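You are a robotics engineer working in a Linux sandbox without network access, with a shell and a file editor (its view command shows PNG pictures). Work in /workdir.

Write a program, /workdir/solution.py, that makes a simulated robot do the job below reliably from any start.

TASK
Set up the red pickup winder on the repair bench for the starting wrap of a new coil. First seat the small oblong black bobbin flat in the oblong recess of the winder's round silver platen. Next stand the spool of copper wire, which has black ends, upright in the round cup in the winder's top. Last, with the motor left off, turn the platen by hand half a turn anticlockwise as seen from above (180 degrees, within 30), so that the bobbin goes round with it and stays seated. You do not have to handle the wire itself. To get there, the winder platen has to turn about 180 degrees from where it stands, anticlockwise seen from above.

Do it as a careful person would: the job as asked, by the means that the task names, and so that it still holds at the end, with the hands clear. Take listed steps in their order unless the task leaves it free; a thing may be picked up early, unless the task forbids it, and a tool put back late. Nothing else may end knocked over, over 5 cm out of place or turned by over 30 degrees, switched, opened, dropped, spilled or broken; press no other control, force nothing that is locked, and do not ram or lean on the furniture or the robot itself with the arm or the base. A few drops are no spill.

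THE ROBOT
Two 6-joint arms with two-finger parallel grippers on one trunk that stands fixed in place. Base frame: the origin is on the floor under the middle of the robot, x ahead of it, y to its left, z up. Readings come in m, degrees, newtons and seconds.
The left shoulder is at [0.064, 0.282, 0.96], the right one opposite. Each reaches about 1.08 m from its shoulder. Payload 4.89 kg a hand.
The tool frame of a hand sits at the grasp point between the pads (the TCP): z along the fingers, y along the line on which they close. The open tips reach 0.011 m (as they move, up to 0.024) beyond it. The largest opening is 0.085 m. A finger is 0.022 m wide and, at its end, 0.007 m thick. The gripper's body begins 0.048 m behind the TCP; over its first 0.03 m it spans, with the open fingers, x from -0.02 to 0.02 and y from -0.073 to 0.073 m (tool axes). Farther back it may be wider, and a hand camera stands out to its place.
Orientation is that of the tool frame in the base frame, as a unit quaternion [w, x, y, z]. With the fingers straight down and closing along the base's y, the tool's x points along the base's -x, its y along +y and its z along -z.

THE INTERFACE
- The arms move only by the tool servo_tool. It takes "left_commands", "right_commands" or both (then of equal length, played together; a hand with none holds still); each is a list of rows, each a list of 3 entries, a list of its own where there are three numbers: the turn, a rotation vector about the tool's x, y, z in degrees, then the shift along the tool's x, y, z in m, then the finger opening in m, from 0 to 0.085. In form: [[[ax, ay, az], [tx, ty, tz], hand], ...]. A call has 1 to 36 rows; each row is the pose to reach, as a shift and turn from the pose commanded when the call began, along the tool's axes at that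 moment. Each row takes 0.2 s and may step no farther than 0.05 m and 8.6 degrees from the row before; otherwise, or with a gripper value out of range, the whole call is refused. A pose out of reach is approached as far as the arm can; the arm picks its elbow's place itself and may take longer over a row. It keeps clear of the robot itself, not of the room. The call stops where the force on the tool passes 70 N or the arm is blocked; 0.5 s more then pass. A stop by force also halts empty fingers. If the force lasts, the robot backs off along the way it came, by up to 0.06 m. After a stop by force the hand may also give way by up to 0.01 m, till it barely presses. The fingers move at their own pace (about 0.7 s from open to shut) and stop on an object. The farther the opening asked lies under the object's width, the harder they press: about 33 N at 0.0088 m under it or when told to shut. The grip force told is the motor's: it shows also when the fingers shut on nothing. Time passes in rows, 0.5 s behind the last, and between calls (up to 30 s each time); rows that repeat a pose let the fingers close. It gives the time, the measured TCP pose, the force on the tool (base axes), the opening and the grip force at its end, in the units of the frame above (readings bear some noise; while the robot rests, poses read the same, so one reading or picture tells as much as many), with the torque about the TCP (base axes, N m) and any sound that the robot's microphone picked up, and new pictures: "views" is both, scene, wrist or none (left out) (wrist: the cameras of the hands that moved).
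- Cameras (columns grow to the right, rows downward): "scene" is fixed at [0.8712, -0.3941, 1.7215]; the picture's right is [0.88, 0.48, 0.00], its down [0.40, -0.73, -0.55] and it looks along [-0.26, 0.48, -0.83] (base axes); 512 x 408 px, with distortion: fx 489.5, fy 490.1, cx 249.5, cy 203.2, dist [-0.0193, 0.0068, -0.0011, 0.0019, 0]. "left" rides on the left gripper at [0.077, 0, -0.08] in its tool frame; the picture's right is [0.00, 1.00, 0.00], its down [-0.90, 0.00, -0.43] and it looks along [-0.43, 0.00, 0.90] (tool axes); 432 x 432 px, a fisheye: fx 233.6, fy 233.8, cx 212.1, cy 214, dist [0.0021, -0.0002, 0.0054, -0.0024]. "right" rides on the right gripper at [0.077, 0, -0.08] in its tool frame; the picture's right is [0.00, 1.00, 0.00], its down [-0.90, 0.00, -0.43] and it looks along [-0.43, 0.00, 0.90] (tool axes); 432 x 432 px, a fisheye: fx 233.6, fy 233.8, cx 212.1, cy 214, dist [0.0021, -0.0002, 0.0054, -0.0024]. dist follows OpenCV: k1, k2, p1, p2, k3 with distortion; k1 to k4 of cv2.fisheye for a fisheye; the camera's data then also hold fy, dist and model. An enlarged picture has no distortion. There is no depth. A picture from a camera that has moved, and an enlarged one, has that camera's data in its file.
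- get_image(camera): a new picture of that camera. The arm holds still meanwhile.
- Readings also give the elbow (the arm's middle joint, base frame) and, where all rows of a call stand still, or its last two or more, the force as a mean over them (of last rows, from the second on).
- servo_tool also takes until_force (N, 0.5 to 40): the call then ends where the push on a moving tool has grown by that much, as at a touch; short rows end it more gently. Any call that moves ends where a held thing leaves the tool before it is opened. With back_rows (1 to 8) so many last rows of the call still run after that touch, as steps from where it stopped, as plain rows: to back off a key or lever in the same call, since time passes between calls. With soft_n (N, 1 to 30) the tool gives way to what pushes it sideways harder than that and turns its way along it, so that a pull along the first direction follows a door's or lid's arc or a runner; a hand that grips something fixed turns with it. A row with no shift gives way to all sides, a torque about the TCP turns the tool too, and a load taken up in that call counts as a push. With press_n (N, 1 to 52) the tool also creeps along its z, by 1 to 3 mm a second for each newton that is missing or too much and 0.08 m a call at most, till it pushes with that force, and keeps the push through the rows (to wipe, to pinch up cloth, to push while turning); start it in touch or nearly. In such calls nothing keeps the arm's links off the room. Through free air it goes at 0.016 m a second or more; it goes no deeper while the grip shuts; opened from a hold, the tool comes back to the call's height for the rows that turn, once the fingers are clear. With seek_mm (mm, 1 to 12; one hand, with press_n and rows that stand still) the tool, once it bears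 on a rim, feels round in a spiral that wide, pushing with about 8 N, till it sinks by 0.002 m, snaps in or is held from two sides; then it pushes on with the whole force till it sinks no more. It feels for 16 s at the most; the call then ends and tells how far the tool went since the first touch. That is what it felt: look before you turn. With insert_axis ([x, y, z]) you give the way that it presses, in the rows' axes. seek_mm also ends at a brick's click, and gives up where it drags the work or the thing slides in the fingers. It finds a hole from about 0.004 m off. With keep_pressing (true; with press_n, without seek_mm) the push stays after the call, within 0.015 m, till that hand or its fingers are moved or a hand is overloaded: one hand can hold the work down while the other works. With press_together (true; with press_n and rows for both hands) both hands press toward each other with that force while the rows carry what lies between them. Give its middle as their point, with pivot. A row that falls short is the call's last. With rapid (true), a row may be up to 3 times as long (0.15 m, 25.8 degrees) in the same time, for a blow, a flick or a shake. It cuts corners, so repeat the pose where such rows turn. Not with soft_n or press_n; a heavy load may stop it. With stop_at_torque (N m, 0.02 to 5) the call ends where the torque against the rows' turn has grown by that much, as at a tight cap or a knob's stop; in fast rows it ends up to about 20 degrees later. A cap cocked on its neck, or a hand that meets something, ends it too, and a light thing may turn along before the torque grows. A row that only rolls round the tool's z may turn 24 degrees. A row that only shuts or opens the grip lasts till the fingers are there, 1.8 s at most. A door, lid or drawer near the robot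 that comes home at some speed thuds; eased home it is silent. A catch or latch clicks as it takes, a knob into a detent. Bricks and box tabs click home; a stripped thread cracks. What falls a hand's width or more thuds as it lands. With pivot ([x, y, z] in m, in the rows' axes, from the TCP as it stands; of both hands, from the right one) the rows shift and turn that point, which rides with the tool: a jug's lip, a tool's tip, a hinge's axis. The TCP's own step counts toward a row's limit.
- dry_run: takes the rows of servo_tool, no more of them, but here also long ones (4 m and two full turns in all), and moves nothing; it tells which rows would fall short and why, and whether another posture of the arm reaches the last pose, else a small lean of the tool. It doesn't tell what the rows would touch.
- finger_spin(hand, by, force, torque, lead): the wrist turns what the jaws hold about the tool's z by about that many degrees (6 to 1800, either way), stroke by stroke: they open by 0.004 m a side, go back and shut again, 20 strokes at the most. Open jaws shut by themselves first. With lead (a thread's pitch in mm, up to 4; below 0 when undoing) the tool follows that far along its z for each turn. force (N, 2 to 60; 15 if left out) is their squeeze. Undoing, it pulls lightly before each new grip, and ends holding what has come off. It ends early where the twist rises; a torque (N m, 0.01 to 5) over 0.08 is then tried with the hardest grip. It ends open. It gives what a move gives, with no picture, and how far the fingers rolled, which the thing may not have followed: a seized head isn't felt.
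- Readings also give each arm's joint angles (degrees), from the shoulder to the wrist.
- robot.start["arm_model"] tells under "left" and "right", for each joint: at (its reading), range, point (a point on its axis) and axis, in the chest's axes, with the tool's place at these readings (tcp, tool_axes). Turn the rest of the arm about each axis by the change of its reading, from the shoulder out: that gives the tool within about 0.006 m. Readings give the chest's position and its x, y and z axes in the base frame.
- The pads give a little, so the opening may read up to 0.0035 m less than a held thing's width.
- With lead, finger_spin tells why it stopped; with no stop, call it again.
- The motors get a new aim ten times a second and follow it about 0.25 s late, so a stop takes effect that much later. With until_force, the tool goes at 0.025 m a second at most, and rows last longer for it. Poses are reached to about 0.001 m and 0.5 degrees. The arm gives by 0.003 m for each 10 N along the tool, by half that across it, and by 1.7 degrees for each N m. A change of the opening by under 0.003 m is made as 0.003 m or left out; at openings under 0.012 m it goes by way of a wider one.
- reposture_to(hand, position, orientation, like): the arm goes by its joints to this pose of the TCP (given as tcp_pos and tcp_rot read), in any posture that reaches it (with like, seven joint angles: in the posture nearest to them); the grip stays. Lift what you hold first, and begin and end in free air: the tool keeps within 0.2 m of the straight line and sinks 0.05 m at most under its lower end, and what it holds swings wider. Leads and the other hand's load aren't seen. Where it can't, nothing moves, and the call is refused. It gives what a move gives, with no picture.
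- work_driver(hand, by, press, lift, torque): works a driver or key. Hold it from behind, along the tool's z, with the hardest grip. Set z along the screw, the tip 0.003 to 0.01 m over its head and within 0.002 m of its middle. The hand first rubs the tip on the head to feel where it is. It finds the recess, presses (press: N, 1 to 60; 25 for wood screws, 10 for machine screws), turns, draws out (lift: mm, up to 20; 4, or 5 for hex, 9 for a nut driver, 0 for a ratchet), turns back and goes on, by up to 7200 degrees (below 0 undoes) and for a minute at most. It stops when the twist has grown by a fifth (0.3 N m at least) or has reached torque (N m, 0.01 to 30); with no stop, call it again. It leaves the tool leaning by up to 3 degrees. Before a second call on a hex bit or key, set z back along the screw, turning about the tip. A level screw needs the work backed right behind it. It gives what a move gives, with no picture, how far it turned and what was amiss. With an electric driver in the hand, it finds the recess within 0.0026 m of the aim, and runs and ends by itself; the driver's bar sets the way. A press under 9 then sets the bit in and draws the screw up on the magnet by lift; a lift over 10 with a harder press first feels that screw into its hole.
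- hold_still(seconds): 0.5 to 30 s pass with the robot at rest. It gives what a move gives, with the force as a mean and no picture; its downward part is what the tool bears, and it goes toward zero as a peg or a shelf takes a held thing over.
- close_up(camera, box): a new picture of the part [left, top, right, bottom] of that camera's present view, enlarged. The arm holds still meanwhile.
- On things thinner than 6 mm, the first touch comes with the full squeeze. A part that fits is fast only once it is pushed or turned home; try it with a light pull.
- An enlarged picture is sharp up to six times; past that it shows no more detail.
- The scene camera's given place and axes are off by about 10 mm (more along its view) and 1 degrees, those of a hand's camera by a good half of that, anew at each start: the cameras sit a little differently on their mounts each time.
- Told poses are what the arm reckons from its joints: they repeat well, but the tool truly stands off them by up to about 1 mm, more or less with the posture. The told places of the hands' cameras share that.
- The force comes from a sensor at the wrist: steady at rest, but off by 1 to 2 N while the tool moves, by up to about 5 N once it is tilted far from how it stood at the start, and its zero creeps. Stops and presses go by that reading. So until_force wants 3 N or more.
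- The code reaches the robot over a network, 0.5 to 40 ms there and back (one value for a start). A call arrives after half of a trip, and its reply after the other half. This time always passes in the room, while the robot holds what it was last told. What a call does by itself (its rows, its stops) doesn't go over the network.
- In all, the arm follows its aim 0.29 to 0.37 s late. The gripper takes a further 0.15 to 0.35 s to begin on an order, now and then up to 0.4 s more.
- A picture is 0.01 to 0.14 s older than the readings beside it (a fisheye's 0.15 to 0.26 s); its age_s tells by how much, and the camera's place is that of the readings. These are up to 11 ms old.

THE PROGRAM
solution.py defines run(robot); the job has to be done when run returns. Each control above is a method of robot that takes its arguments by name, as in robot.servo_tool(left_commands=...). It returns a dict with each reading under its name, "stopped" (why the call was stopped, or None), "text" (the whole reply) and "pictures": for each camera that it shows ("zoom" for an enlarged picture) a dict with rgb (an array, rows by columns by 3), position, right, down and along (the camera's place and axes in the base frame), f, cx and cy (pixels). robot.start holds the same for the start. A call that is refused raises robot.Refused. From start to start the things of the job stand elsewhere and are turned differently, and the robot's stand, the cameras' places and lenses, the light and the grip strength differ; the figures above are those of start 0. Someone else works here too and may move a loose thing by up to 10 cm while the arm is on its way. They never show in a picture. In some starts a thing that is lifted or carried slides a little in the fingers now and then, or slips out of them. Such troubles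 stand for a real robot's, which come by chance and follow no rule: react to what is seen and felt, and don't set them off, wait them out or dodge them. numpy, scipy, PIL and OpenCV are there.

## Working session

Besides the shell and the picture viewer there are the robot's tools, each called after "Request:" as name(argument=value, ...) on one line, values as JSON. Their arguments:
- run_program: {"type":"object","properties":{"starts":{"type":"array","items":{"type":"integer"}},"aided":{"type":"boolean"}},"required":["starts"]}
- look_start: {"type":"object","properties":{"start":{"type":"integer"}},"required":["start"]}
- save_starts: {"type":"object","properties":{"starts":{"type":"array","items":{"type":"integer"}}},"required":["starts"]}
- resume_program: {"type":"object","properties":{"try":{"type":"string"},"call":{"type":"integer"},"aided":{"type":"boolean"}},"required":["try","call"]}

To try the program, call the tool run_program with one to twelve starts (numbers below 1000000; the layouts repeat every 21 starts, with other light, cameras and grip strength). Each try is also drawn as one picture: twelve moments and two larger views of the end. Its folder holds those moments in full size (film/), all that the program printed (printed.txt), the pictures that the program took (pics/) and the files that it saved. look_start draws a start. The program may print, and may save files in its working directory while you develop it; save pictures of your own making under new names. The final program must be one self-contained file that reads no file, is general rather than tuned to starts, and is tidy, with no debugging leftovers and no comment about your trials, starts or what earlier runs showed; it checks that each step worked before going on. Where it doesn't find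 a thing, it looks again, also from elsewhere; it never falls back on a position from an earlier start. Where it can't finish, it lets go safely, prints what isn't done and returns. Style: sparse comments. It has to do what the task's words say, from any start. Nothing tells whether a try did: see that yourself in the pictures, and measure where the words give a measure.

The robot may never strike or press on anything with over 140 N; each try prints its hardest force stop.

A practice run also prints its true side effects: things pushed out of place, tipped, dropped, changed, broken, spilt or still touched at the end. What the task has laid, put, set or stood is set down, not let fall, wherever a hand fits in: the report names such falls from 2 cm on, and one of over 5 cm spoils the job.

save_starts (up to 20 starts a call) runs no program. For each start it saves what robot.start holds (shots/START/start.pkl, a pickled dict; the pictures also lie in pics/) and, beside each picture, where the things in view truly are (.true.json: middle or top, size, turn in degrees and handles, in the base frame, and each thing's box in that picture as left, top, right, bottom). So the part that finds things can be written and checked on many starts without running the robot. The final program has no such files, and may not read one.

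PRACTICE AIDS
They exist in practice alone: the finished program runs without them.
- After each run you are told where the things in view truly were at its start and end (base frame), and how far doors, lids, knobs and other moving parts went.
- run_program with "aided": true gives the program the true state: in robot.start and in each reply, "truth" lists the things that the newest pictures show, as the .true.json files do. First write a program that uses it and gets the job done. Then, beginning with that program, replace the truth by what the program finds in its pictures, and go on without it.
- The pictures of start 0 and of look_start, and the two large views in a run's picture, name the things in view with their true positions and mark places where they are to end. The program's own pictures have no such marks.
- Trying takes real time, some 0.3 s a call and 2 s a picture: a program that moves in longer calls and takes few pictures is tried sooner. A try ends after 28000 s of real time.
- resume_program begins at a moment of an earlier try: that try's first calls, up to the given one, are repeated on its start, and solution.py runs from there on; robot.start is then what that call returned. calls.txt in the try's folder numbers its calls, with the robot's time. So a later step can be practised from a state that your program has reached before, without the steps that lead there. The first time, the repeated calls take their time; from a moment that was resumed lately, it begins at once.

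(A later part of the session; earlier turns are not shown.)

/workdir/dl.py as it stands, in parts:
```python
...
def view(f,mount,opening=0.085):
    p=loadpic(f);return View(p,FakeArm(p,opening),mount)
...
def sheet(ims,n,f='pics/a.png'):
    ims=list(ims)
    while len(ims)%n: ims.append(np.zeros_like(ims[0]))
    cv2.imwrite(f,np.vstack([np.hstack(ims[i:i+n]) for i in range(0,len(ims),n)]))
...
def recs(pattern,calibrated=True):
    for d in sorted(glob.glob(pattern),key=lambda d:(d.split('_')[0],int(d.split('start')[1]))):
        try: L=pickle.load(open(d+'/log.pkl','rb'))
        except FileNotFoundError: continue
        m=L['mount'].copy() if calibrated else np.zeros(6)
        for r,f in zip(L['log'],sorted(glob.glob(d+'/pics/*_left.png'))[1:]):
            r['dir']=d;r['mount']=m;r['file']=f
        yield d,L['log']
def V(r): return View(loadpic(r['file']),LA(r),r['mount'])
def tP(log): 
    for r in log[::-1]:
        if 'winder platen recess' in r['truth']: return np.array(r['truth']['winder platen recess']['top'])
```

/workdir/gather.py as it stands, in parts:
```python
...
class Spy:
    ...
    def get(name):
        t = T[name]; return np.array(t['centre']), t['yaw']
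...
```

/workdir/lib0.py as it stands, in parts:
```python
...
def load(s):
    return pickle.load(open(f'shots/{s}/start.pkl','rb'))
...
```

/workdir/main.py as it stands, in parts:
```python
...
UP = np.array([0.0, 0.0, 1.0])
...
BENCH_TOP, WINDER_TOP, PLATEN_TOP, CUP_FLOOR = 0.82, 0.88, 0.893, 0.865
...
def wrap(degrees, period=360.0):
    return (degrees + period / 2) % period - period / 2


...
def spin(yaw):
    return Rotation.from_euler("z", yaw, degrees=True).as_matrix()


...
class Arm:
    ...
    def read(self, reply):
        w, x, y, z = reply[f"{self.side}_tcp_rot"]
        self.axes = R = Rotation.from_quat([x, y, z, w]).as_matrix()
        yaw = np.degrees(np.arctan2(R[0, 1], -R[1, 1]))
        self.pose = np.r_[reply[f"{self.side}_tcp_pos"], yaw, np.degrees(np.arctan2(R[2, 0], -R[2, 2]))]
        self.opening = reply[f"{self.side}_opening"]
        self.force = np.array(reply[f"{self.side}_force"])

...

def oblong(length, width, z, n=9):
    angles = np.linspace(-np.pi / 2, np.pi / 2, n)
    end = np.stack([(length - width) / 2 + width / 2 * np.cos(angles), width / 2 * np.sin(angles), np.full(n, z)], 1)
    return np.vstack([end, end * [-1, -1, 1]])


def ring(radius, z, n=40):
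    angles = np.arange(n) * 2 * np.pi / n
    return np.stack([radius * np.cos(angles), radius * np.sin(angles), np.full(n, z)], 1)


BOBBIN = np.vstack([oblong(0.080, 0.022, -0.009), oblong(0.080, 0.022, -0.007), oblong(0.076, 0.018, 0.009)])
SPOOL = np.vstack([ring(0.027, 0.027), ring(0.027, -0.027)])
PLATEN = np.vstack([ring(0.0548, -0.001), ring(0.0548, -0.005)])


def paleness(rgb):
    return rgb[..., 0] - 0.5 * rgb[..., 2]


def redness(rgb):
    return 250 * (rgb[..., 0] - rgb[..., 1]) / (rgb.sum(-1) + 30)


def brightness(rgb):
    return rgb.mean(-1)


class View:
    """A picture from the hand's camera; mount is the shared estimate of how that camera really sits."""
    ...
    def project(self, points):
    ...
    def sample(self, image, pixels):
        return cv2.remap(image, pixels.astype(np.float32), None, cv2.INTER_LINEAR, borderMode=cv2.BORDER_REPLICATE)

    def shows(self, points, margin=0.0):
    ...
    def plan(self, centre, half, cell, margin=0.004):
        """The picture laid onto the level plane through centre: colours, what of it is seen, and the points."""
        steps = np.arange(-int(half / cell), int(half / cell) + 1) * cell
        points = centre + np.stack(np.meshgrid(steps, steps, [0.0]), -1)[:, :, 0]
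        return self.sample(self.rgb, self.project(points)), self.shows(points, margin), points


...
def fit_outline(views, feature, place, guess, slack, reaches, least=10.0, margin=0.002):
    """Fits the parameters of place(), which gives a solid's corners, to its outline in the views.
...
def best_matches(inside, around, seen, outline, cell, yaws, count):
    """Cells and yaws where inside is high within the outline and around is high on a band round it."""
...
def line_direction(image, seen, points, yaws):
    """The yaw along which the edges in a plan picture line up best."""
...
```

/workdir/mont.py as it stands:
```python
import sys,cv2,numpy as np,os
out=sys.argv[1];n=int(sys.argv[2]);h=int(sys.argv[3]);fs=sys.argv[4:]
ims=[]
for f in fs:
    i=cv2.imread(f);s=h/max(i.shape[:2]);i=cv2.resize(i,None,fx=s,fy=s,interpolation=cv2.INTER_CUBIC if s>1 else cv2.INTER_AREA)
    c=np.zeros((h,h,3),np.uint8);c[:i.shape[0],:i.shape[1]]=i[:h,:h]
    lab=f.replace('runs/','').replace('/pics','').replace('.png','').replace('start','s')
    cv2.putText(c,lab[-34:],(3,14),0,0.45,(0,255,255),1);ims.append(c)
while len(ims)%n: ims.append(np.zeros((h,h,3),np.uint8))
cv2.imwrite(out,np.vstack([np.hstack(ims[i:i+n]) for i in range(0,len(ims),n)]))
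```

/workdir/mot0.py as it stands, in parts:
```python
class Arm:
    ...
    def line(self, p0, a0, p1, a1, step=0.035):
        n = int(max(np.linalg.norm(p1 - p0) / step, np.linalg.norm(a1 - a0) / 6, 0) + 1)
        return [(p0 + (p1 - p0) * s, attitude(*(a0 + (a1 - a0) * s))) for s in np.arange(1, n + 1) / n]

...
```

View /workdir/pics/a.png

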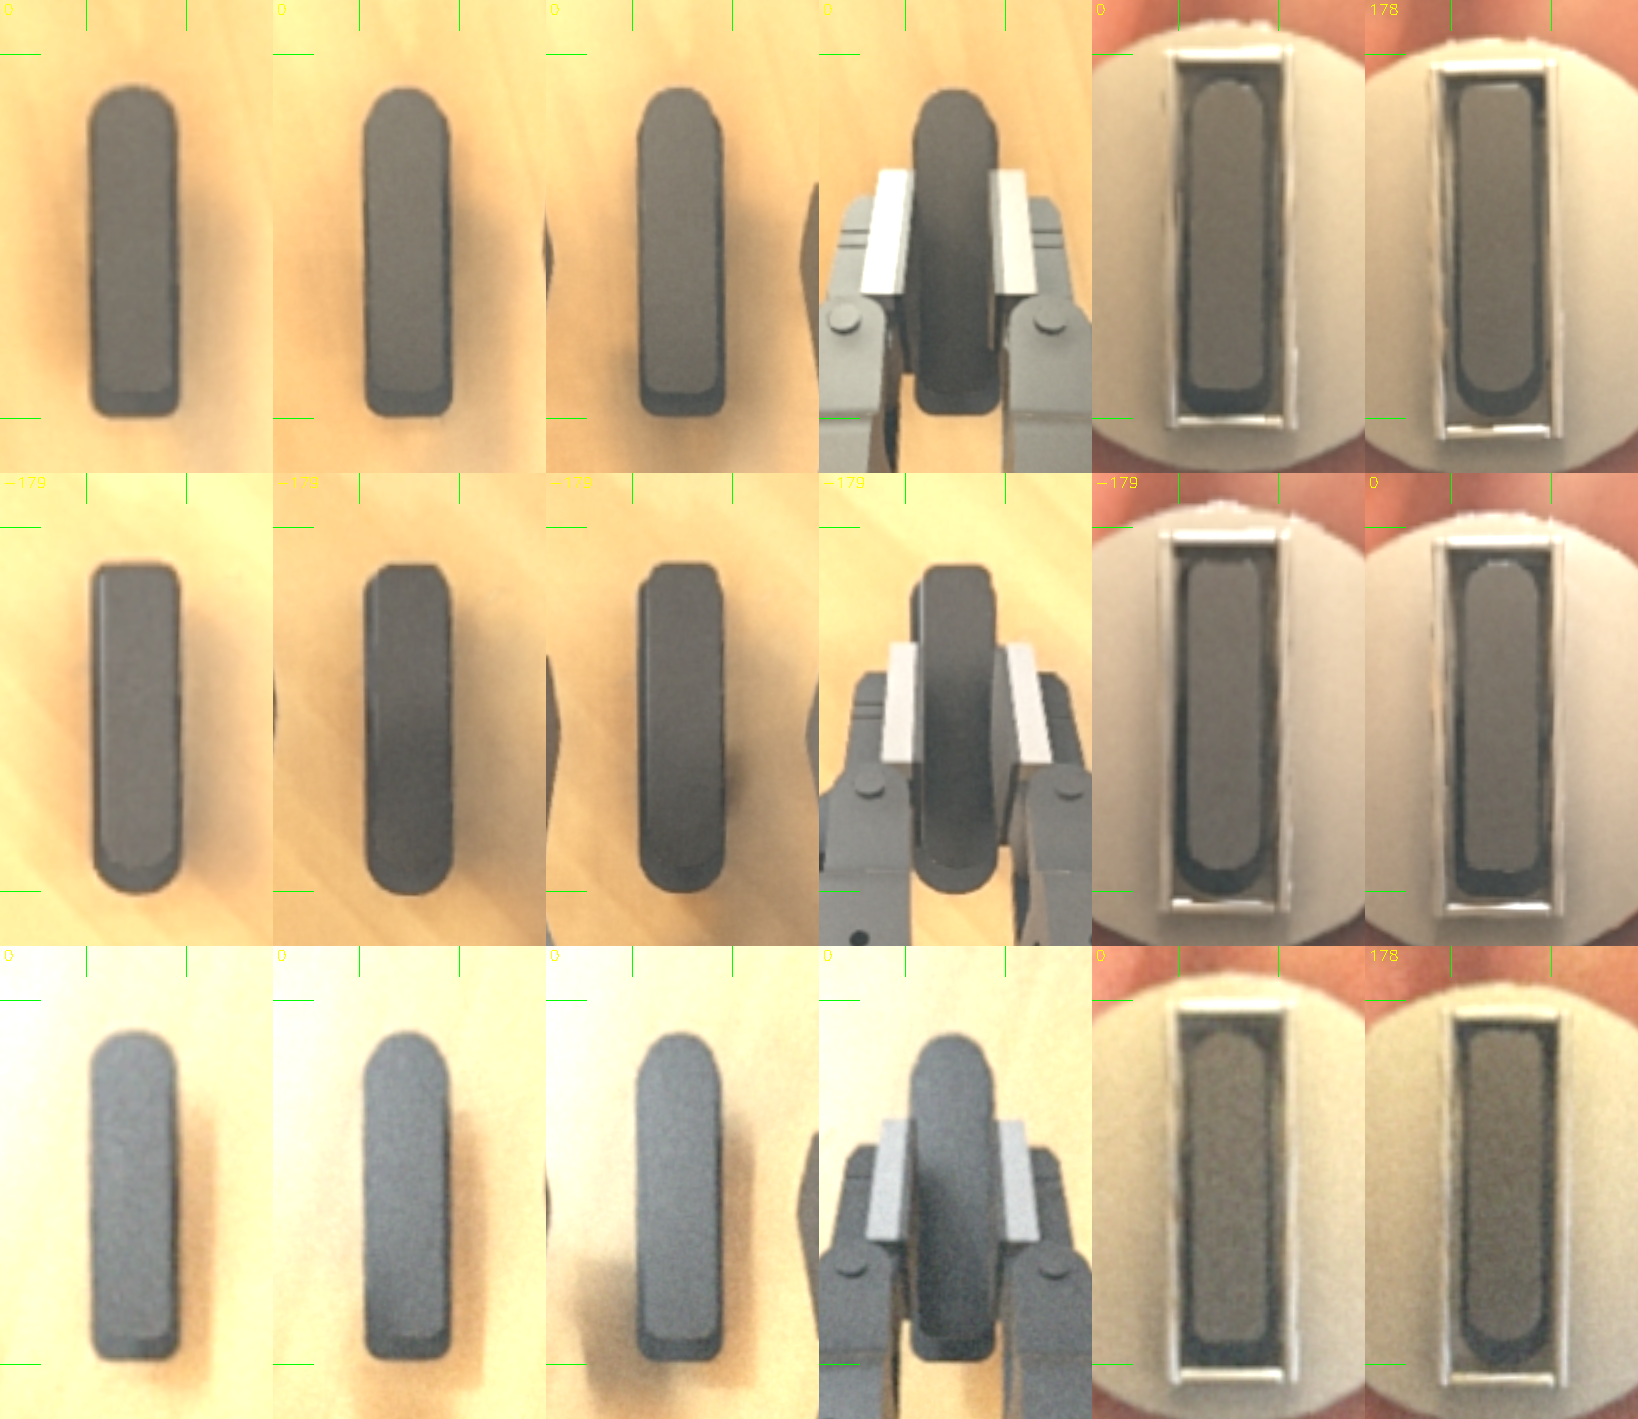

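```bash
cd /workdir && cat > t4.py <<'E'
from dl import *
import collections
St=collections.defaultdict(list)
for d,log in recs('runs/01[01]_*'):
    for r in log:
        if r['tag'].split()[0] not in ('survey0','survey1','find','hover','low','around','calib','placed','cup','platen'): continue
        v=V(r)
        rgb,seen,pts=v.plan(np.array([0.6,0.1,0.83]),0.4,0.004)
        wood=np.percentile(paleness(rgb)[seen],85)
        for n,h,o in ((B,0.009,oblong(0.06,0.012,0)),(S,0.027,ring(0.022,0))):
            if n not in r['truth']: continue
            t=r['truth'][n];p=np.array(t['centre'])+[0,0,h]+o@spin(t['yaw']).T
            if not v.shows(p).all(): continue
            c=v.sample(v.rgb,v.project(p)[None])[0]
            St[n,r['tag'].split()[0]].append((np.median(paleness(c))/wood,np.median(redness(c)),np.median(brightness(c)),wood,np.median(250*(c[:,0]-c[:,2])/(c.sum(1)+30))))
        if r['tag']=='platen':
            P=tP(log)
            for n,p in (('recess',P+oblong(0.06,0.012,0)@spin(90).T),('disc',P+ring(0.049,0)),('red',P*[1,1,0]+ring(0.066,0.88))):
                c=v.sample(v.rgb,v.project(p)[None])[0][v.shows(p)]
                St[n,''].append((np.median(paleness(c))/wood,np.median(redness(c)),np.median(brightness(c)),wood,np.median(250*(c[:,0]-c[:,2])/(c.sum(1)+30))))
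        if r['tag']=='survey0':
            c=rgb[seen&(paleness(rgb)>0.8*wood)]
            St['wood',''].append((np.median(paleness(c))/wood,np.median(redness(c)),np.median(brightness(c)),wood,np.median(250*(c[:,0]-c[:,2])/(c.sum(1)+30))))
for k in sorted(St):
    a=np.array(St[k]);print(k,len(a),*[np.percentile(a[:,i],[0,50,100]).round(2 if i==0 else 0) for i in range(5)])
E
python t4.py
```

```text
('copper wire spool', 'around') 16 [0.16 0.24 0.55] [-5.  8. 15.] [ 32.  53. 189.] [130. 153. 181.] [-8. 18. 29.]
('copper wire spool', 'calib') 32 [0.22 0.3  0.62] [ 6. 10. 20.] [ 44.  62. 106.] [134. 153. 180.] [14. 22. 49.]
('copper wire spool', 'find') 22 [0.21 0.3  0.53] [ 7. 12. 20.] [40. 56. 82.] [125. 153. 166.] [17. 27. 44.]
('copper wire spool', 'hover') 16 [0.19 0.23 0.41] [-5.  8. 15.] [ 37.  49. 133.] [133. 148. 174.] [-9. 19. 30.]
('copper wire spool', 'low') 16 [0.19 0.23 0.47] [-5.  8. 15.] [ 36.  50. 163.] [123. 147. 174.] [-10.  18.  28.]
('copper wire spool', 'placed') 14 [0.24 0.27 0.41] [ 6. 10. 17.] [36. 48. 58.] [ 81. 128. 174.] [18. 25. 32.]
('copper wire spool', 'platen') 4 [0.25 0.27 0.31] [ 9. 11. 12.] [50. 57. 70.] [136. 160. 166.] [20. 23. 28.]
('copper wire spool', 'survey0') 13 [0.23 0.32 0.55] [ 8. 12. 21.] [46. 56. 96.] [140. 155. 172.] [18. 28. 45.]
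('copper wire spool', 'survey1') 6 [0.25 0.37 0.46] [ 6. 14. 19.] [56. 63. 94.] [130. 156. 162.] [19. 33. 43.]
('disc', '') 14 [0.51 0.57 0.66] [ 9. 13. 17.] [ 81. 111. 137.] [134. 161. 186.] [28. 32. 41.]
('pickup bobbin', 'around') 13 [0.15 0.22 0.34] [-3.  4. 13.] [35. 54. 80.] [130. 149. 181.] [-4. 11. 32.]
('pickup bobbin', 'calib') 32 [0.21 0.32 0.63] [-2. 11. 29.] [ 44.  64. 134.] [134. 154. 172.] [-1. 25. 52.]
('pickup bobbin', 'find') 26 [0.18 0.28 0.41] [ 1.  9. 21.] [34. 53. 77.] [125. 153. 166.] [ 3. 22. 45.]
('pickup bobbin', 'hover') 14 [0.2  0.24 0.28] [-2.  6. 13.] [44. 55. 73.] [134. 151. 169.] [-2. 14. 26.]
('pickup bobbin', 'low') 13 [0.17 0.22 0.29] [-3.  4. 15.] [38. 53. 73.] [123. 147. 166.] [-4. 11. 26.]
('pickup bobbin', 'placed') 12 [0.2  0.22 0.26] [ 5.  8. 16.] [39. 50. 59.] [141. 156. 183.] [14. 19. 29.]
('pickup bobbin', 'platen') 1 [0.29 0.29 0.29] [14. 14. 14.] [60. 60. 60.] [166. 166. 166.] [32. 32. 32.]
('pickup bobbin', 'survey0') 14 [0.22 0.3  0.47] [-1. 10. 23.] [51. 72. 83.] [134. 153. 172.] [ 3. 21. 50.]
('pickup bobbin', 'survey1') 3 [0.23 0.34 0.42] [ 5. 10. 17.] [59. 66. 72.] [157. 159. 162.] [12. 30. 37.]
('recess', '') 14 [0.51 0.57 0.65] [12. 15. 19.] [ 78. 104. 130.] [134. 161. 186.] [29. 34. 43.]
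('red', '') 14 [0.53 0.63 0.71] [53. 56. 64.] [53. 74. 89.] [134. 161. 186.] [69. 73. 82.]
('wood', '') 14 [0.95 0.97 0.98] [18. 24. 29.] [115. 142. 161.] [134. 153. 172.] [50. 58. 65.]
```

```bash
cd /workdir && python - <<'E'
s=open('src/c_see.py').read()
a=s.index('def oblong');b=s.index('def redness')
s=s[:a]+'''def ring(radius, z, n=40):
    angles = np.arange(n) * 2 * np.pi / n
    return np.stack([radius * np.cos(angles), radius * np.sin(angles), np.full(n, z)], 1)


def oblong(length, width, z, end=0.0):
    """A plate with one round and one blunt end; end is 1 where the round one points along x, -1 where against."""
    around = ring(1.0, 0, 20) @ spin(9).T
    side = np.sign(around)
    radius = width * (0.36 + 0.14 * end * side[:, :1])
    return side * ([length / 2, width / 2, 0] - radius) + radius * around + z * UP


def ramp(values, low, high):
    return np.clip((values - low) / (high - low), 0, 1)


def paleness(rgb):
    """High on wood, red paint and copper; low on black things, even where they glare."""
    return rgb[..., 0] - 0.75 * rgb[..., 2]


'''+s[b:]
open('src/c_see.py','w').write(s)
E
cat > src/d_find.py <<'E'


class Bobbin:
    """A state is (x, y, z, yaw, pitch, roll, end) of the middle."""
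    name, half, width = "bobbin", 0.009, 0.016
    face, yaws = oblong(0.076, 0.020, 0), np.arange(0, 180, 10)
    spheres = np.array([[x, 0, 0, 0.013] for x in (-0.03, -0.01, 0.01, 0.03)])

    @staticmethod
    def corners(end):
        return np.vstack([oblong(0.080, 0.022, z, end) for z in (-0.009, -0.007)] + [oblong(0.0675, 0.0165, 0.009, end)])


class Spool:
    name, half, width = "spool", 0.027, 0.054
    face, yaws = ring(0.027, 0), [0]
    spheres = np.array([[0, 0, z, 0.031] for z in (-0.005, 0.012)])

    @staticmethod
    def corners(_):
        return np.vstack([ring(0.027, 0.027), ring(0.027, 0.0245)])


def placed(points, state):
    return points @ Rotation.from_euler("ZYX", state[3:6], degrees=True).as_matrix().T + state[:3]


def fit_thing(views, thing, guess, slack, reaches):
    return fit_outline(views, paleness, lambda x: placed(thing.corners(x[6]), x), guess, slack, reaches, least=6)


def find_thing(view, thing, level, middle, half):
    """States of black outlines of the thing's size that rest at about that level, each with its merit."""
    top = level + thing.half * (2 if thing is Spool else 1)
    rgb, seen, points = view.plan(np.r_[middle[:2], top], half, 0.002)
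    if not seen.any():
        return []
    black = ramp(paleness(rgb) / np.percentile(paleness(view.rgb), 85), 0.6, 0.3) * ramp(redness(rgb), 50, 30)
    found = []
    for cell, yaw, score in best_matches(black, 1 - black, seen, thing.face, 0.002, thing.yaws, 4):
        if score > 0.15:
            guess = [*points[cell][:2], level + thing.half, yaw, 0, 0, 0]
            state, share = fit_thing([view], thing, guess, [0.02, 0.02, 0.001, 20, 0.5, 0.5, 0.5], (0.006, 0.003, 0.0015))
            found.append((state, share, score))
    return found


def find_platen(view):
    """The centre of a grey disc on a red top, or None."""
    rgb, seen, points = view.plan(np.array([0.85, 0.05, PLATEN_TOP]), 0.45, 0.003)
    red = ramp(redness(rgb), 35, 70)
    for cell, _, score in best_matches(1 - red, red, seen, ring(0.055, 0), 0.003, [0], 3):
        centre, share = fit_disc(view, redness, points[cell], 0.0555, (0.012, 0.006, 0.004))
        if score > 0.3 and share > 0.6:
            return centre
    return None


def fit_disc(view, feature, guess, radius, reaches):
    place = lambda x: ring(x[2], guess[2]) + [x[0], x[1], 0]
    x, share = fit_outline([view], feature, place, [*guess[:2], radius], [0.02, 0.02, 0.001], reaches, least=3)
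    return np.r_[x[:2], guess[2]], share


def winder_yaw(view, platen):
    rgb, seen, points = view.plan(np.r_[platen[:2] - [0.025, 0.055], WINDER_TOP], 0.17, 0.001)
    return line_direction(redness(rgb), seen, points, np.arange(60, 120, 1.5)) - 90


def recess_yaw(view, platen):
    rgb, seen, points = view.plan(platen + 0.009 * UP, 0.05, 0.0005)
    seen &= np.linalg.norm(points - platen, axis=2) < 0.045
    return line_direction(brightness(rgb), seen, points, np.arange(0, 180, 1.5))
E
cat src/a_head.py src/b_arm.py src/c_see.py src/d_find.py > main.py
cat > t5.py <<'E'
from dl import *
import collections,time,sys
from multiprocessing import Pool
def one(a):
    d,log=a;out=[];P=tP(log)
    for r in log:
        tag=r['tag'].split()[0]
        if tag not in ('survey0','survey1','find','hover','low','around','calib','lost'): continue
        v=V(r)
        for n,T in ((B,Bobbin),(S,Spool)):
            t=r['truth'].get(n);c=np.array(t['centre']) if t else np.zeros(3)
            vis=t is not None and c[2]<0.86 and v.shows(placed(T.corners(0),np.r_[c,t['yaw'],0,0])).all()
            t0=time.time();F=find_thing(v,T,0.82,P-[0.3,0,0],0.42);dt=time.time()-t0
            hit=False
            for s,share,score in F:
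                L=s[:3]-P
                if not(-0.66<L[0]<0.18 and -0.275<L[1]<0.4): continue
                good=np.linalg.norm(s[:2]-c[:2])<0.015;hit|=good
                out.append((d,r['file'],tag,T.name,'good' if good else 'false',vis,share,score,*((s[:3]-c)*1000),wrap(s[3]-t['yaw'],180) if t else 0,*L[:2],dt,s[6]))
            if vis and not hit: out.append((d,r['file'],tag,T.name,'miss',vis,0,0,0,0,0,0,*(c-P)[:2],dt,0))
    return out
with Pool(2) as p: R=sum(p.map(one,list(recs('runs/01[01]_*'))),[])
pickle.dump(R,open('t5.pkl','wb'))
for name in ('bobbin','spool'):
    for tag in ('survey0','survey1','calib','find','hover','low','around'):
        a=np.array([r[6:] for r in R if r[2]==tag and r[3]==name and r[4]=='good' and r[5]])
        if len(a): print(name,tag,len(a),'share',np.percentile(a[:,0],[0,50]).round(2),'score',np.percentile(a[:,1],[0,50]).round(2),'err max',np.abs(a[:,2:6]).max(0).round(1),'mean',a[:,2:6].mean(0).round(1),'end',np.abs(a[:,9]).mean().round(2),'t',a[:,8].mean().round(2))
    for r in R:
        if r[3]==name and r[4]=='miss': print('  miss',r[1],r[2],np.round(r[12:14],3))
    for r in sorted([r for r in R if r[3]==name and r[4]=='false'],key=lambda r:-r[6]*r[7])[:10]: print('  false',r[1],r[2],np.round(r[6:8],2),np.round(r[12:14],3))
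E
OMP_NUM_THREADS=1 python t5.py
```

```text
Still running in the background as job /tmp/bash_jobs.1000/776bd7e047e5 (pid 2923).
```

```bash
cat /tmp/bash_jobs.1000/776bd7e047e5/stdout /tmp/bash_jobs.1000/776bd7e047e5/stderr
```

```text
bobbin survey0 14 share [1. 1.] score [0.82 0.99] err max [ 3.4  5.4 18.2  0.8] mean [ -1.1   0.9 -11.    0.1] end 0.43 t 4.39
bobbin survey1 3 share [1. 1.] score [0.88 0.98] err max [ 2.9  4.9 10.8  0.6] mean [-1.1 -2.2 -5.9  0.1] end 0.56 t 4.5
bobbin calib 25 share [0.95 1.  ] score [0.69 0.87] err max [14.1  6.9 16.1  3.4] mean [-8.2  0.2 -9.1 -0.2] end 0.3 t 4.17
bobbin find 14 share [1. 1.] score [0.86 0.98] err max [ 4.1  6.2 15.   0.7] mean [-1.1  1.5 -9.7  0.1] end 0.34 t 4.23
bobbin hover 12 share [1. 1.] score [0.92 1.  ] err max [1.5 1.9 3.8 0.6] mean [-0.2  0.3 -1.5  0.2] end 0.69 t 4.37
bobbin low 13 share [1. 1.] score [0.89 1.  ] err max [1.7 2.  2.5 0.5] mean [-0.1  0.4 -1.   0.1] end 0.71 t 4.23
bobbin around 12 share [1. 1.] score [0.84 0.98] err max [1.6 1.7 1.9 0.6] mean [-0.1  0.3 -0.9  0.2] end 0.74 t 4.3
  miss runs/011_start4/pics/014_left.png calib [-0.551  0.019]
  miss runs/011_start9/pics/016_left.png calib [-0.529 -0.14 ]
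  miss runs/011_start11/pics/014_left.png calib [-0.538  0.083]
  miss runs/011_start12/pics/016_left.png calib [-0.434 -0.209]
  false runs/011_start11/pics/014_left.png calib [1.   0.92] [-0.558  0.091]
  false runs/010_start1/pics/011_left.png calib [0.97 0.93] [-0.24   0.269]
  false runs/011_start4/pics/085_left.png low [0.96 0.92] [-0.243  0.276]
  false runs/011_start7/pics/011_left.png calib [0.93 0.93] [-0.25  0.3 ]
  false runs/011_start14/pics/004_left.png survey0 [0.98 0.87] [-0.157  0.372]
  false runs/011_start4/pics/064_left.png low [0.93 0.92] [-0.252  0.324]
  false runs/011_start9/pics/003_left.png survey0 [0.99 0.86] [-0.178  0.343]
  false runs/011_start9/pics/011_left.png calib [0.92 0.93] [-0.249  0.284]
  false runs/011_start6/pics/011_left.png calib [0.91 0.93] [-0.253  0.285]
  false runs/011_start14/pics/011_left.png calib [0.91 0.93] [-0.249  0.285]
spool survey0 10 share [0.78 0.98] score [0.67 0.81] err max [ 9.5  5.4 16.2 66.8] mean [ 0.1  0.3 -3.8 -4.7] end 0.0 t 1.58
spool survey1 5 share [0.88 0.97] score [0.58 0.68] err max [10.   4.  27.6 82.1] mean [ 4.  -1.3  1.2 -6.1] end 0.0 t 0.78
spool calib 24 share [0.74 1.  ] score [0.48 0.87] err max [13.4  7.7 12.8 82.7] mean [-4.5 -2.9 -7.  -8.5] end 0.0 t 1.89
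spool find 20 share [0.72 0.97] score [0.56 0.8 ] err max [ 9.   6.5 16.2 75.3] mean [  0.1  -1.7  -7.5 -12.2] end 0.0 t 1.28
spool hover 15 share [0.77 1.  ] score [0.58 0.89] err max [ 3.9  6.   6.1 81.6] mean [ 0.   0.1 -4.2 -4.8] end 0.0 t 1.04
spool low 15 share [0.85 1.  ] score [0.55 0.89] err max [ 4.1  7.3  5.7 82.5] mean [-0.   0.1 -3.3 -5.1] end 0.0 t 0.86
spool around 15 share [0.81 1.  ] score [0.56 0.76] err max [ 4.4  7.7  5.3 83.3] mean [-0.1  0.1 -2.8 -4.6] end 0.0 t 0.88
  miss runs/010_start1/pics/011_left.png calib [-0.239 -0.178]
  miss runs/010_start1/pics/019_left.png calib [-0.239 -0.178]
  miss runs/011_start4/pics/011_left.png calib [-0.188 -0.121]
  miss runs/011_start4/pics/014_left.png calib [-0.188 -0.121]
  miss runs/011_start4/pics/019_left.png calib [-0.188 -0.121]
  miss runs/011_start5/pics/004_left.png survey0 [-0.452 -0.185]
  miss runs/011_start5/pics/016_left.png calib [-0.452 -0.185]
  miss runs/011_start6/pics/003_left.png survey0 [-0.346 -0.233]
  miss runs/011_start6/pics/006_left.png survey1 [-0.346 -0.233]
  miss runs/011_start6/pics/016_left.png calib [-0.346 -0.233]
  miss runs/011_start6/pics/027_left.png find [-0.346 -0.233]
  miss runs/011_start13/pics/031_left.png hover [-0.569 -0.234]
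  miss runs/011_start13/pics/033_left.png low [-0.569 -0.234]
  miss runs/011_start14/pics/004_left.png survey0 [-0.375 -0.172]
  miss runs/011_start14/pics/028_left.png find [-0.375 -0.172]
  false runs/011_start6/pics/016_left.png calib [1.   0.88] [-0.361 -0.248]
  false runs/011_start5/pics/016_left.png calib [1.   0.87] [-0.466 -0.196]
  false runs/011_start5/pics/004_left.png survey0 [0.98 0.84] [-0.468 -0.176]
  false runs/011_start4/pics/085_left.png low [0.72 0.79] [-0.311  0.381]
  false runs/011_start4/pics/014_left.png calib [0.81 0.7 ] [-0.171 -0.115]
  false runs/010_start2/pics/014_left.png calib [0.83 0.67] [-0.255  0.38 ]
  false runs/011_start5/pics/006_left.png survey1 [0.89 0.63] [-0.429 -0.176]
  false runs/011_start13/pics/014_left.png calib [0.79 0.68] [-0.454  0.058]
  false runs/011_start10/pics/004_left.png survey0 [0.85 0.63] [-0.6   -0.036]
  false runs/011_start8/pics/031_left.png hover [0.77 0.69] [-0.613  0.356]
```

```bash
cd /workdir && python - <<'E'
import pickle,numpy as np
R=pickle.load(open('t5.pkl','rb'))
for r in R:
    if r[3]=='spool' and r[4]=='good' and r[2] in('hover','low','around') : print(r[1][5:],r[2],np.round(r[6:11],2))
E
python mont.py pics/a.png 4 432 runs/011_start13/pics/031_left.png runs/011_start13/pics/033_left.png runs/011_start6/pics/003_left.png runs/011_start14/pics/028_left.png runs/011_start4/pics/085_left.png runs/011_start8/pics/031_left.png runs/011_start10/pics/004_left.png runs/011_start5/pics/006_left.png
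```

```text
010_start1/pics/062_left.png hover [ 1.    0.89  0.33  0.38 -3.84]
010_start1/pics/064_left.png low [ 1.    0.89  0.45  0.07 -3.29]
010_start1/pics/067_left.png around [ 1.    0.86  0.4   0.03 -3.1 ]
010_start2/pics/061_left.png hover [ 1.    0.85 -0.89 -0.36 -4.31]
010_start2/pics/064_left.png low [ 1.    0.85 -1.19 -0.09 -3.35]
010_start2/pics/066_left.png around [ 1.    0.73 -1.1  -0.3  -2.53]
011_start3/pics/062_left.png hover [ 1.    0.89  0.7   0.81 -3.7 ]
011_start3/pics/064_left.png low [ 1.    0.91  0.35  0.7  -3.12]
011_start3/pics/067_left.png around [ 1.    0.76  0.39  0.64 -2.55]
011_start4/pics/062_left.png hover [ 1.    0.88 -0.28 -1.38 -4.12]
011_start4/pics/064_left.png low [ 1.    0.92 -0.32 -1.53 -3.07]
011_start4/pics/067_left.png around [ 1.    0.67 -0.58 -1.7  -2.25]
011_start4/pics/083_left.png hover [ 1.    0.87 -0.19 -1.   -4.58]
011_start4/pics/085_left.png low [ 1.    0.87  0.25 -1.13 -3.51]
011_start4/pics/088_left.png around [ 1.    0.64 -0.01 -1.39 -2.54]
011_start5/pics/062_left.png hover [ 1.    0.91 -0.58 -0.97 -3.44]
011_start5/pics/064_left.png low [ 1.    0.86 -0.69 -1.26 -2.65]
011_start5/pics/067_left.png around [ 1.    0.88 -0.77 -1.17 -2.15]
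011_start7/pics/031_left.png hover [ 1.    0.58 -0.64 -3.49 -2.98]
011_start7/pics/033_left.png low [ 1.    0.55 -0.37 -3.92 -2.39]
011_start7/pics/036_left.png around [ 1.    0.56 -0.65 -3.96 -2.07]
011_start7/pics/062_left.png hover [ 1.    0.91 -2.   -0.28 -2.9 ]
011_start7/pics/064_left.png low [ 1.    0.93 -1.91  0.15 -1.89]
011_start7/pics/067_left.png around [ 1.    0.76 -1.98  0.05 -1.64]
011_start8/pics/062_left.png hover [ 1.    0.92 -0.16 -0.08 -4.44]
011_start8/pics/065_left.png low [ 1.    0.91 -0.39  0.28 -3.66]
011_start8/pics/067_left.png around [ 1.    0.68 -0.57  0.31 -2.95]
011_start9/pics/030_left.png hover [ 0.99  0.93  3.85  5.97 -6.11]
011_start9/pics/032_left.png low [ 0.85  0.89  4.11  7.33 -5.72]
011_start9/pics/035_left.png around [ 0.96  0.9   4.39  7.74 -5.33]
011_start9/pics/061_left.png hover [ 1.    0.92  1.35 -0.02 -5.76]
011_start9/pics/063_left.png low [ 1.    0.89  1.13 -0.16 -4.65]
011_start9/pics/066_left.png around [ 1.    0.83  0.95 -0.27 -4.18]
011_start10/pics/061_left.png hover [ 0.77  0.63  1.17 -0.81 -4.62]
011_start10/pics/064_left.png low [ 0.85  0.64  1.16 -0.67 -3.56]
011_start10/pics/066_left.png around [ 0.81  0.63  1.19 -0.58 -3.02]
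011_start11/pics/062_left.png hover [ 1.    0.89 -0.34  0.94 -5.9 ]
011_start11/pics/064_left.png low [ 1.    0.91 -0.53  0.91 -4.56]
011_start11/pics/067_left.png around [ 1.    0.76 -0.54  0.75 -3.94]
011_start13/pics/062_left.png hover [ 1.    0.91 -1.33  0.9  -2.91]
011_start13/pics/064_left.png low [ 1.    0.86 -1.87  1.01 -2.45]
011_start13/pics/067_left.png around [ 0.94  0.57 -1.98  1.08 -1.65]
011_start14/pics/062_left.png hover [ 1.    0.9  -0.68  0.96 -3.07]
011_start14/pics/064_left.png low [ 1.    0.89 -0.66  0.56 -2.11]
011_start14/pics/067_left.png around [ 1.    0.87 -0.96  0.66 -1.83]
```

View /workdir/pics/a.png

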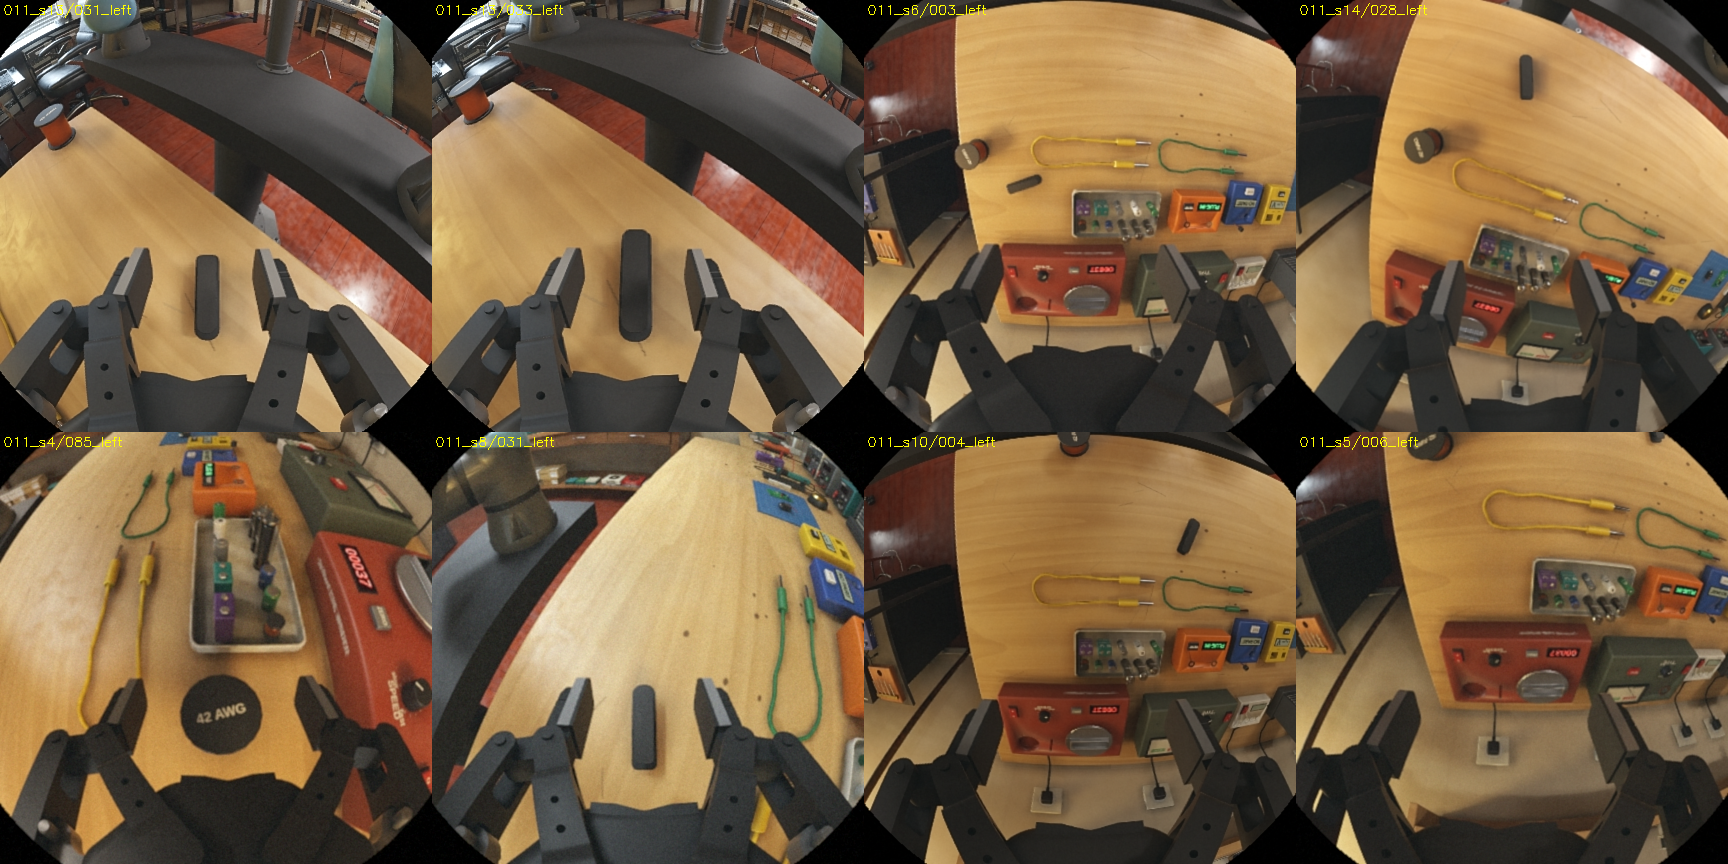

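```bash
cd /workdir && sed -i 's/ring(0.027, 0.027), ring(0.027, 0.0245)/ring(0.0264, 0.027), ring(0.0264, 0.0245)/; s/\[0.02, 0.02, 0.001, 20, 0.5, 0.5, 0.5\]/[0.02, 0.02, 0.0001, 20, 0.05, 0.05, 0.5]/; s/half, 0.002)/half, 0.003)/; s/thing.face, 0.002, thing.yaws/thing.face, 0.003, thing.yaws/' src/d_find.py && cat src/a_head.py src/b_arm.py src/c_see.py src/d_find.py > main.py && cat > t6.py <<'E'
from dl import *
cv2.setNumThreads(1)
for n,T in ((B,Bobbin),(S,Spool)):
  for d,log in recs('runs/01[01]_*'):
    out=[];P=tP(log)
    for r in log:
        if not r['tag'].endswith(n): continue
        tag=r['tag'].split()[0];t=r['truth'][n];c=np.array(t['centre']);v=V(r)
        if tag=='around':
            s,q=fit_thing([v],T,[*c[:2],0.82+T.half,r['pose'][3],0,0,0],[0.02, 0.02, 0.0001, 20, 0.05, 0.05, 0.5],(0.006,0.003,0.0015))
            rel=(s[:3]-r['pose'][:3])@spin(r['pose'][3]);dy=s[3]-r['pose'][3];end=s[6]
        elif tag in('shut','lifted','carried','over','down') and r['opening']>0.01:
            g=[*(r['pose'][:3]+spin(r['pose'][3])@rel),r['pose'][3]+dy,0,0,end]
            s,q=fit_thing([v],T,g,[0.005,0.005,0.01,3,0.3,0.05,0.01],(0.006,0.003,0.0015,0.001))
            e=(s[:3]-c)@spin(r['pose'][3])*1000
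            out.append('%s %5.1f %4.1f %4.1f %4.1f q%.2f'%(tag[:2],*e,wrap(s[3]-t['yaw'],180) if T is Bobbin else 0,q))
    if out: print(d[-7:],' | '.join(out[:3]+out[-2:]))
E
OMP_NUM_THREADS=1 python t6.py
```

```text
_start1 sh  -0.2  0.6 -0.8  0.4 q0.75 | li  -0.3  0.3 -1.6  0.4 q0.75 | ca  -0.2  0.5 -0.6  0.1 q0.67 | ov  -0.8  0.9 -0.7 -1.2 q0.46 | do  -0.3  1.0  6.7  1.4 q0.46
_start2 sh   0.9 -0.8 -1.1 -0.1 q0.75 | li   1.2 -0.6 -1.2 -0.2 q0.75 | ca   0.2 -1.7 -0.7  0.4 q0.79 | ov  -1.5 -1.1  1.8  0.6 q0.52 | do  -1.2 -0.7  8.9  1.8 q0.56
_start3 sh  -0.8 -0.3 -1.2 -0.5 q0.79 | li  -1.0 -0.5 -1.6  0.5 q0.79 | ca  -0.8  1.0 -1.1  0.2 q0.69 | ov  -2.2 -0.7  0.8  0.0 q0.50 | do  -2.7 -0.2  7.3 -1.9 q0.50
_start4 sh  -0.9  0.8 -0.8  0.0 q0.71 | li  -0.6  0.9 -1.5 -0.0 q0.69 | ca   1.0 -0.4  0.8  0.1 q0.73 | ov   0.1 -0.9  3.5  0.4 q0.56 | do   0.3 -1.8  9.9 -1.1 q0.52
_start5 sh   0.0  0.6 -0.4  0.0 q0.73 | li   0.5  0.6 -0.4  0.1 q0.73 | ca  -0.3 -1.0  2.0  0.5 q0.73 | ov   1.1  0.2  0.0  0.4 q0.52 | do   0.5  0.7  9.0  1.0 q0.52
_start7 sh  -0.2 -1.5  0.4  0.3 q0.81 | li  -0.0 -0.8  0.3  0.3 q0.79 | ca  -0.1 -1.9  0.6  0.5 q0.67 | ov  -1.4 -0.1  1.9  1.3 q0.50 | do  -1.1 -2.4 10.2 -1.1 q0.44
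_start8 sh  -0.1  1.1 -1.7  0.2 q0.75 | li   0.1  0.8 -2.1  0.3 q0.73 | ca  -1.6 -0.8  0.3  0.6 q0.73 | ov  -1.5  0.0 -0.3  0.9 q0.46 | do  -1.9  0.2  7.9  1.1 q0.52
_start9 sh   0.6 -1.6 -2.3 -0.4 q0.77 | li   1.0 -1.7 -2.3 -0.3 q0.79 | ca  -0.5  0.4 -0.9 -0.2 q0.67 | ov  -0.9  1.7 -0.2 -3.3 q0.48 | do  -1.4  0.0  7.0 -1.3 q0.54
start10 sh  -1.4 -0.1 -1.9  0.0 q0.77 | li  -1.2 -0.3 -2.3 -0.1 q0.75 | ca   0.9  0.9 -0.8  0.6 q0.75 | ov   0.3  0.2 -0.9  2.6 q0.48 | do  -0.2  1.6  8.4 -0.6 q0.48
start11 sh   1.7 -1.5 -1.9  0.1 q0.75 | li   1.8 -1.2 -2.1  0.1 q0.75 | ca  -1.2 -0.6 -1.6 -0.2 q0.77 | ov  -1.9 -0.0 -0.2 -0.4 q0.48 | do  -2.6 -1.0  7.8 -2.3 q0.48
start13 sh   0.2 -1.4 -0.1  0.5 q0.83 | li   0.3 -1.8 -0.4  0.5 q0.81 | ca  -4.0 -1.7  4.3  0.5 q0.71 | ov  -1.6 -1.2  0.7 -0.7 q0.58 | do  -2.0 -1.5  8.5  0.8 q0.54
start14 sh  -0.5 -1.7 -0.0  0.5 q0.75 | li  -0.5 -1.6 -0.3  0.4 q0.75 | ca  -1.5 -0.7  0.3  0.3 q0.69 | ov  -1.2 -2.1  0.8  1.5 q0.44 | do  -1.8 -1.9 10.4  0.2 q0.56
_start1 sh   0.1  0.8 -0.9  0.0 q1.00 | li  -0.1  0.4 -1.2  0.0 q1.00 | ca  -0.4  0.4 -0.6  0.0 q1.00 | ov  -0.1  0.3 -0.3  0.0 q1.00 | do   0.0 -0.0 -0.6  0.0 q0.86
_start2 sh  -0.3 -1.5 -0.1  0.0 q1.00 | li   0.0 -1.3 -1.0  0.0 q1.00 | ca  -1.0 -1.1 -0.1  0.0 q1.00 | ov  -1.6 -0.9 -0.2  0.0 q0.81 | do  -0.9 -1.3  0.5  0.0 q0.67
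_start3 sh  -0.5  1.5 -0.1  0.0 q1.00 | li  -0.5  1.5 -0.9  0.0 q1.00 | ca  -0.1  0.7  0.1  0.0 q1.00 | ov  -0.4  0.6 -0.5  0.0 q1.00 | do  -0.7  0.9  0.4  0.0 q0.83
_start4 sh  -2.0 -0.9  0.1  0.0 q1.00 | li  -1.7 -0.8 -0.2  0.0 q1.00 | sh  -1.9  0.6  0.1  0.0 q1.00 | ov  -0.7 -1.9  2.1  0.0 q0.82 | do  -0.5 -1.7  2.0  0.0 q0.67
_start5 sh   0.4 -1.6  0.1  0.0 q1.00 | li   0.7 -1.5  0.0  0.0 q1.00 | ca   0.3 -1.5  0.5  0.0 q1.00 | ov  -0.3 -2.0 -0.0  0.0 q0.91 | do   0.4 -1.5  0.7  0.0 q0.67
_start7 sh  -1.8 -1.6  0.9  0.0 q1.00 | li  -0.9 -2.1  0.8  0.0 q1.00 | ca  -1.9 -1.3  0.9  0.0 q0.81 | ov  -2.9 -1.8  1.2  0.0 q0.93 | do  -2.6 -1.5  1.3  0.0 q0.79
_start8 sh  -0.7  0.0 -0.5  0.0 q1.00 | li  -0.3 -0.0 -0.2  0.0 q0.93 | ca  -1.6  0.3 -0.2  0.0 q1.00 | ov  -1.6 -0.1  1.0  0.0 q0.95 | do  -1.3 -0.1  0.8  0.0 q0.67
_start9 sh   0.5  0.7 -1.8  0.0 q1.00 | li   0.8  0.6 -2.0  0.0 q1.00 | ca   1.0  0.3 -1.8  0.0 q1.00 | ov   0.0  0.7 -1.1  0.0 q0.95 | do   0.6  0.8 -1.0  0.0 q0.73
start10 sh  -0.6  1.0 -1.1  0.0 q0.81 | li  -1.0  1.5 -0.5  0.0 q0.76 | ca   1.0 -0.4 -0.3  0.0 q1.00 | ov   0.9  0.5 -0.6  0.0 q0.92 | do   1.5  0.1  0.1  0.0 q0.71
start11 sh  -1.2  0.0 -1.5  0.0 q1.00 | li  -1.1 -0.6 -1.9  0.0 q1.00 | ca  -1.2  0.2 -1.7  0.0 q1.00 | ov  -1.2  0.6 -1.0  0.0 q0.98 | do  -0.7  0.0 -0.4  0.0 q0.79
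start13 sh  -2.1 -1.5  0.7  0.0 q0.88 | li  -1.6 -1.2  0.4  0.0 q0.83 | ca  -1.8 -0.9  0.3  0.0 q1.00 | ov  -2.4 -1.2  0.3  0.0 q1.00 | do  -1.7 -1.3  0.8  0.0 q0.68
start14 sh  -1.7 -0.4  0.6  0.0 q1.00 | li  -1.6 -0.4  0.1  0.0 q1.00 | sh  -1.7 -0.4  0.6  0.0 q1.00 | li  -1.6 -0.4  0.1  0.0 q1.00
```

```bash
cd /workdir && cat > t4.py <<'E'
from dl import *
A=[]
for d,log in recs('runs/011_start3'):
    P=tP(log)
    for r,z in (([r for r in log if r['tag']=='calib'][2],0.885),([r for r in log if r['tag']=='calib'][3],0.885)):
        v=V(r);c=np.r_[P[:2]+[-0.07,-0.07],z]
        rgb,seen,pts=v.plan(c,0.22,0.00055);im=np.uint8(255*np.clip(rgb/220,0,1)**0.8)[:,:,::-1].copy()
        for k in np.arange(-0.3,0.2,0.05):
            x=int((P[0]+k-pts[0,0,0])/0.00055);y=int((P[1]+k-pts[0,0,1])/0.00055)
            cv2.line(im,(x,0),(x,800),(0,255,0),1);cv2.line(im,(0,y),(800,y),(0,255,0),1)
            cv2.putText(im,'%.2f'%k,(x+2,12),0,0.4,(255,255,255),1);cv2.putText(im,'%.2f'%k,(2,y-2),0,0.4,(255,255,255),1)
        A.append(im)
sheet(A,2)
E
python t4.py
```

```text
(no output)
```

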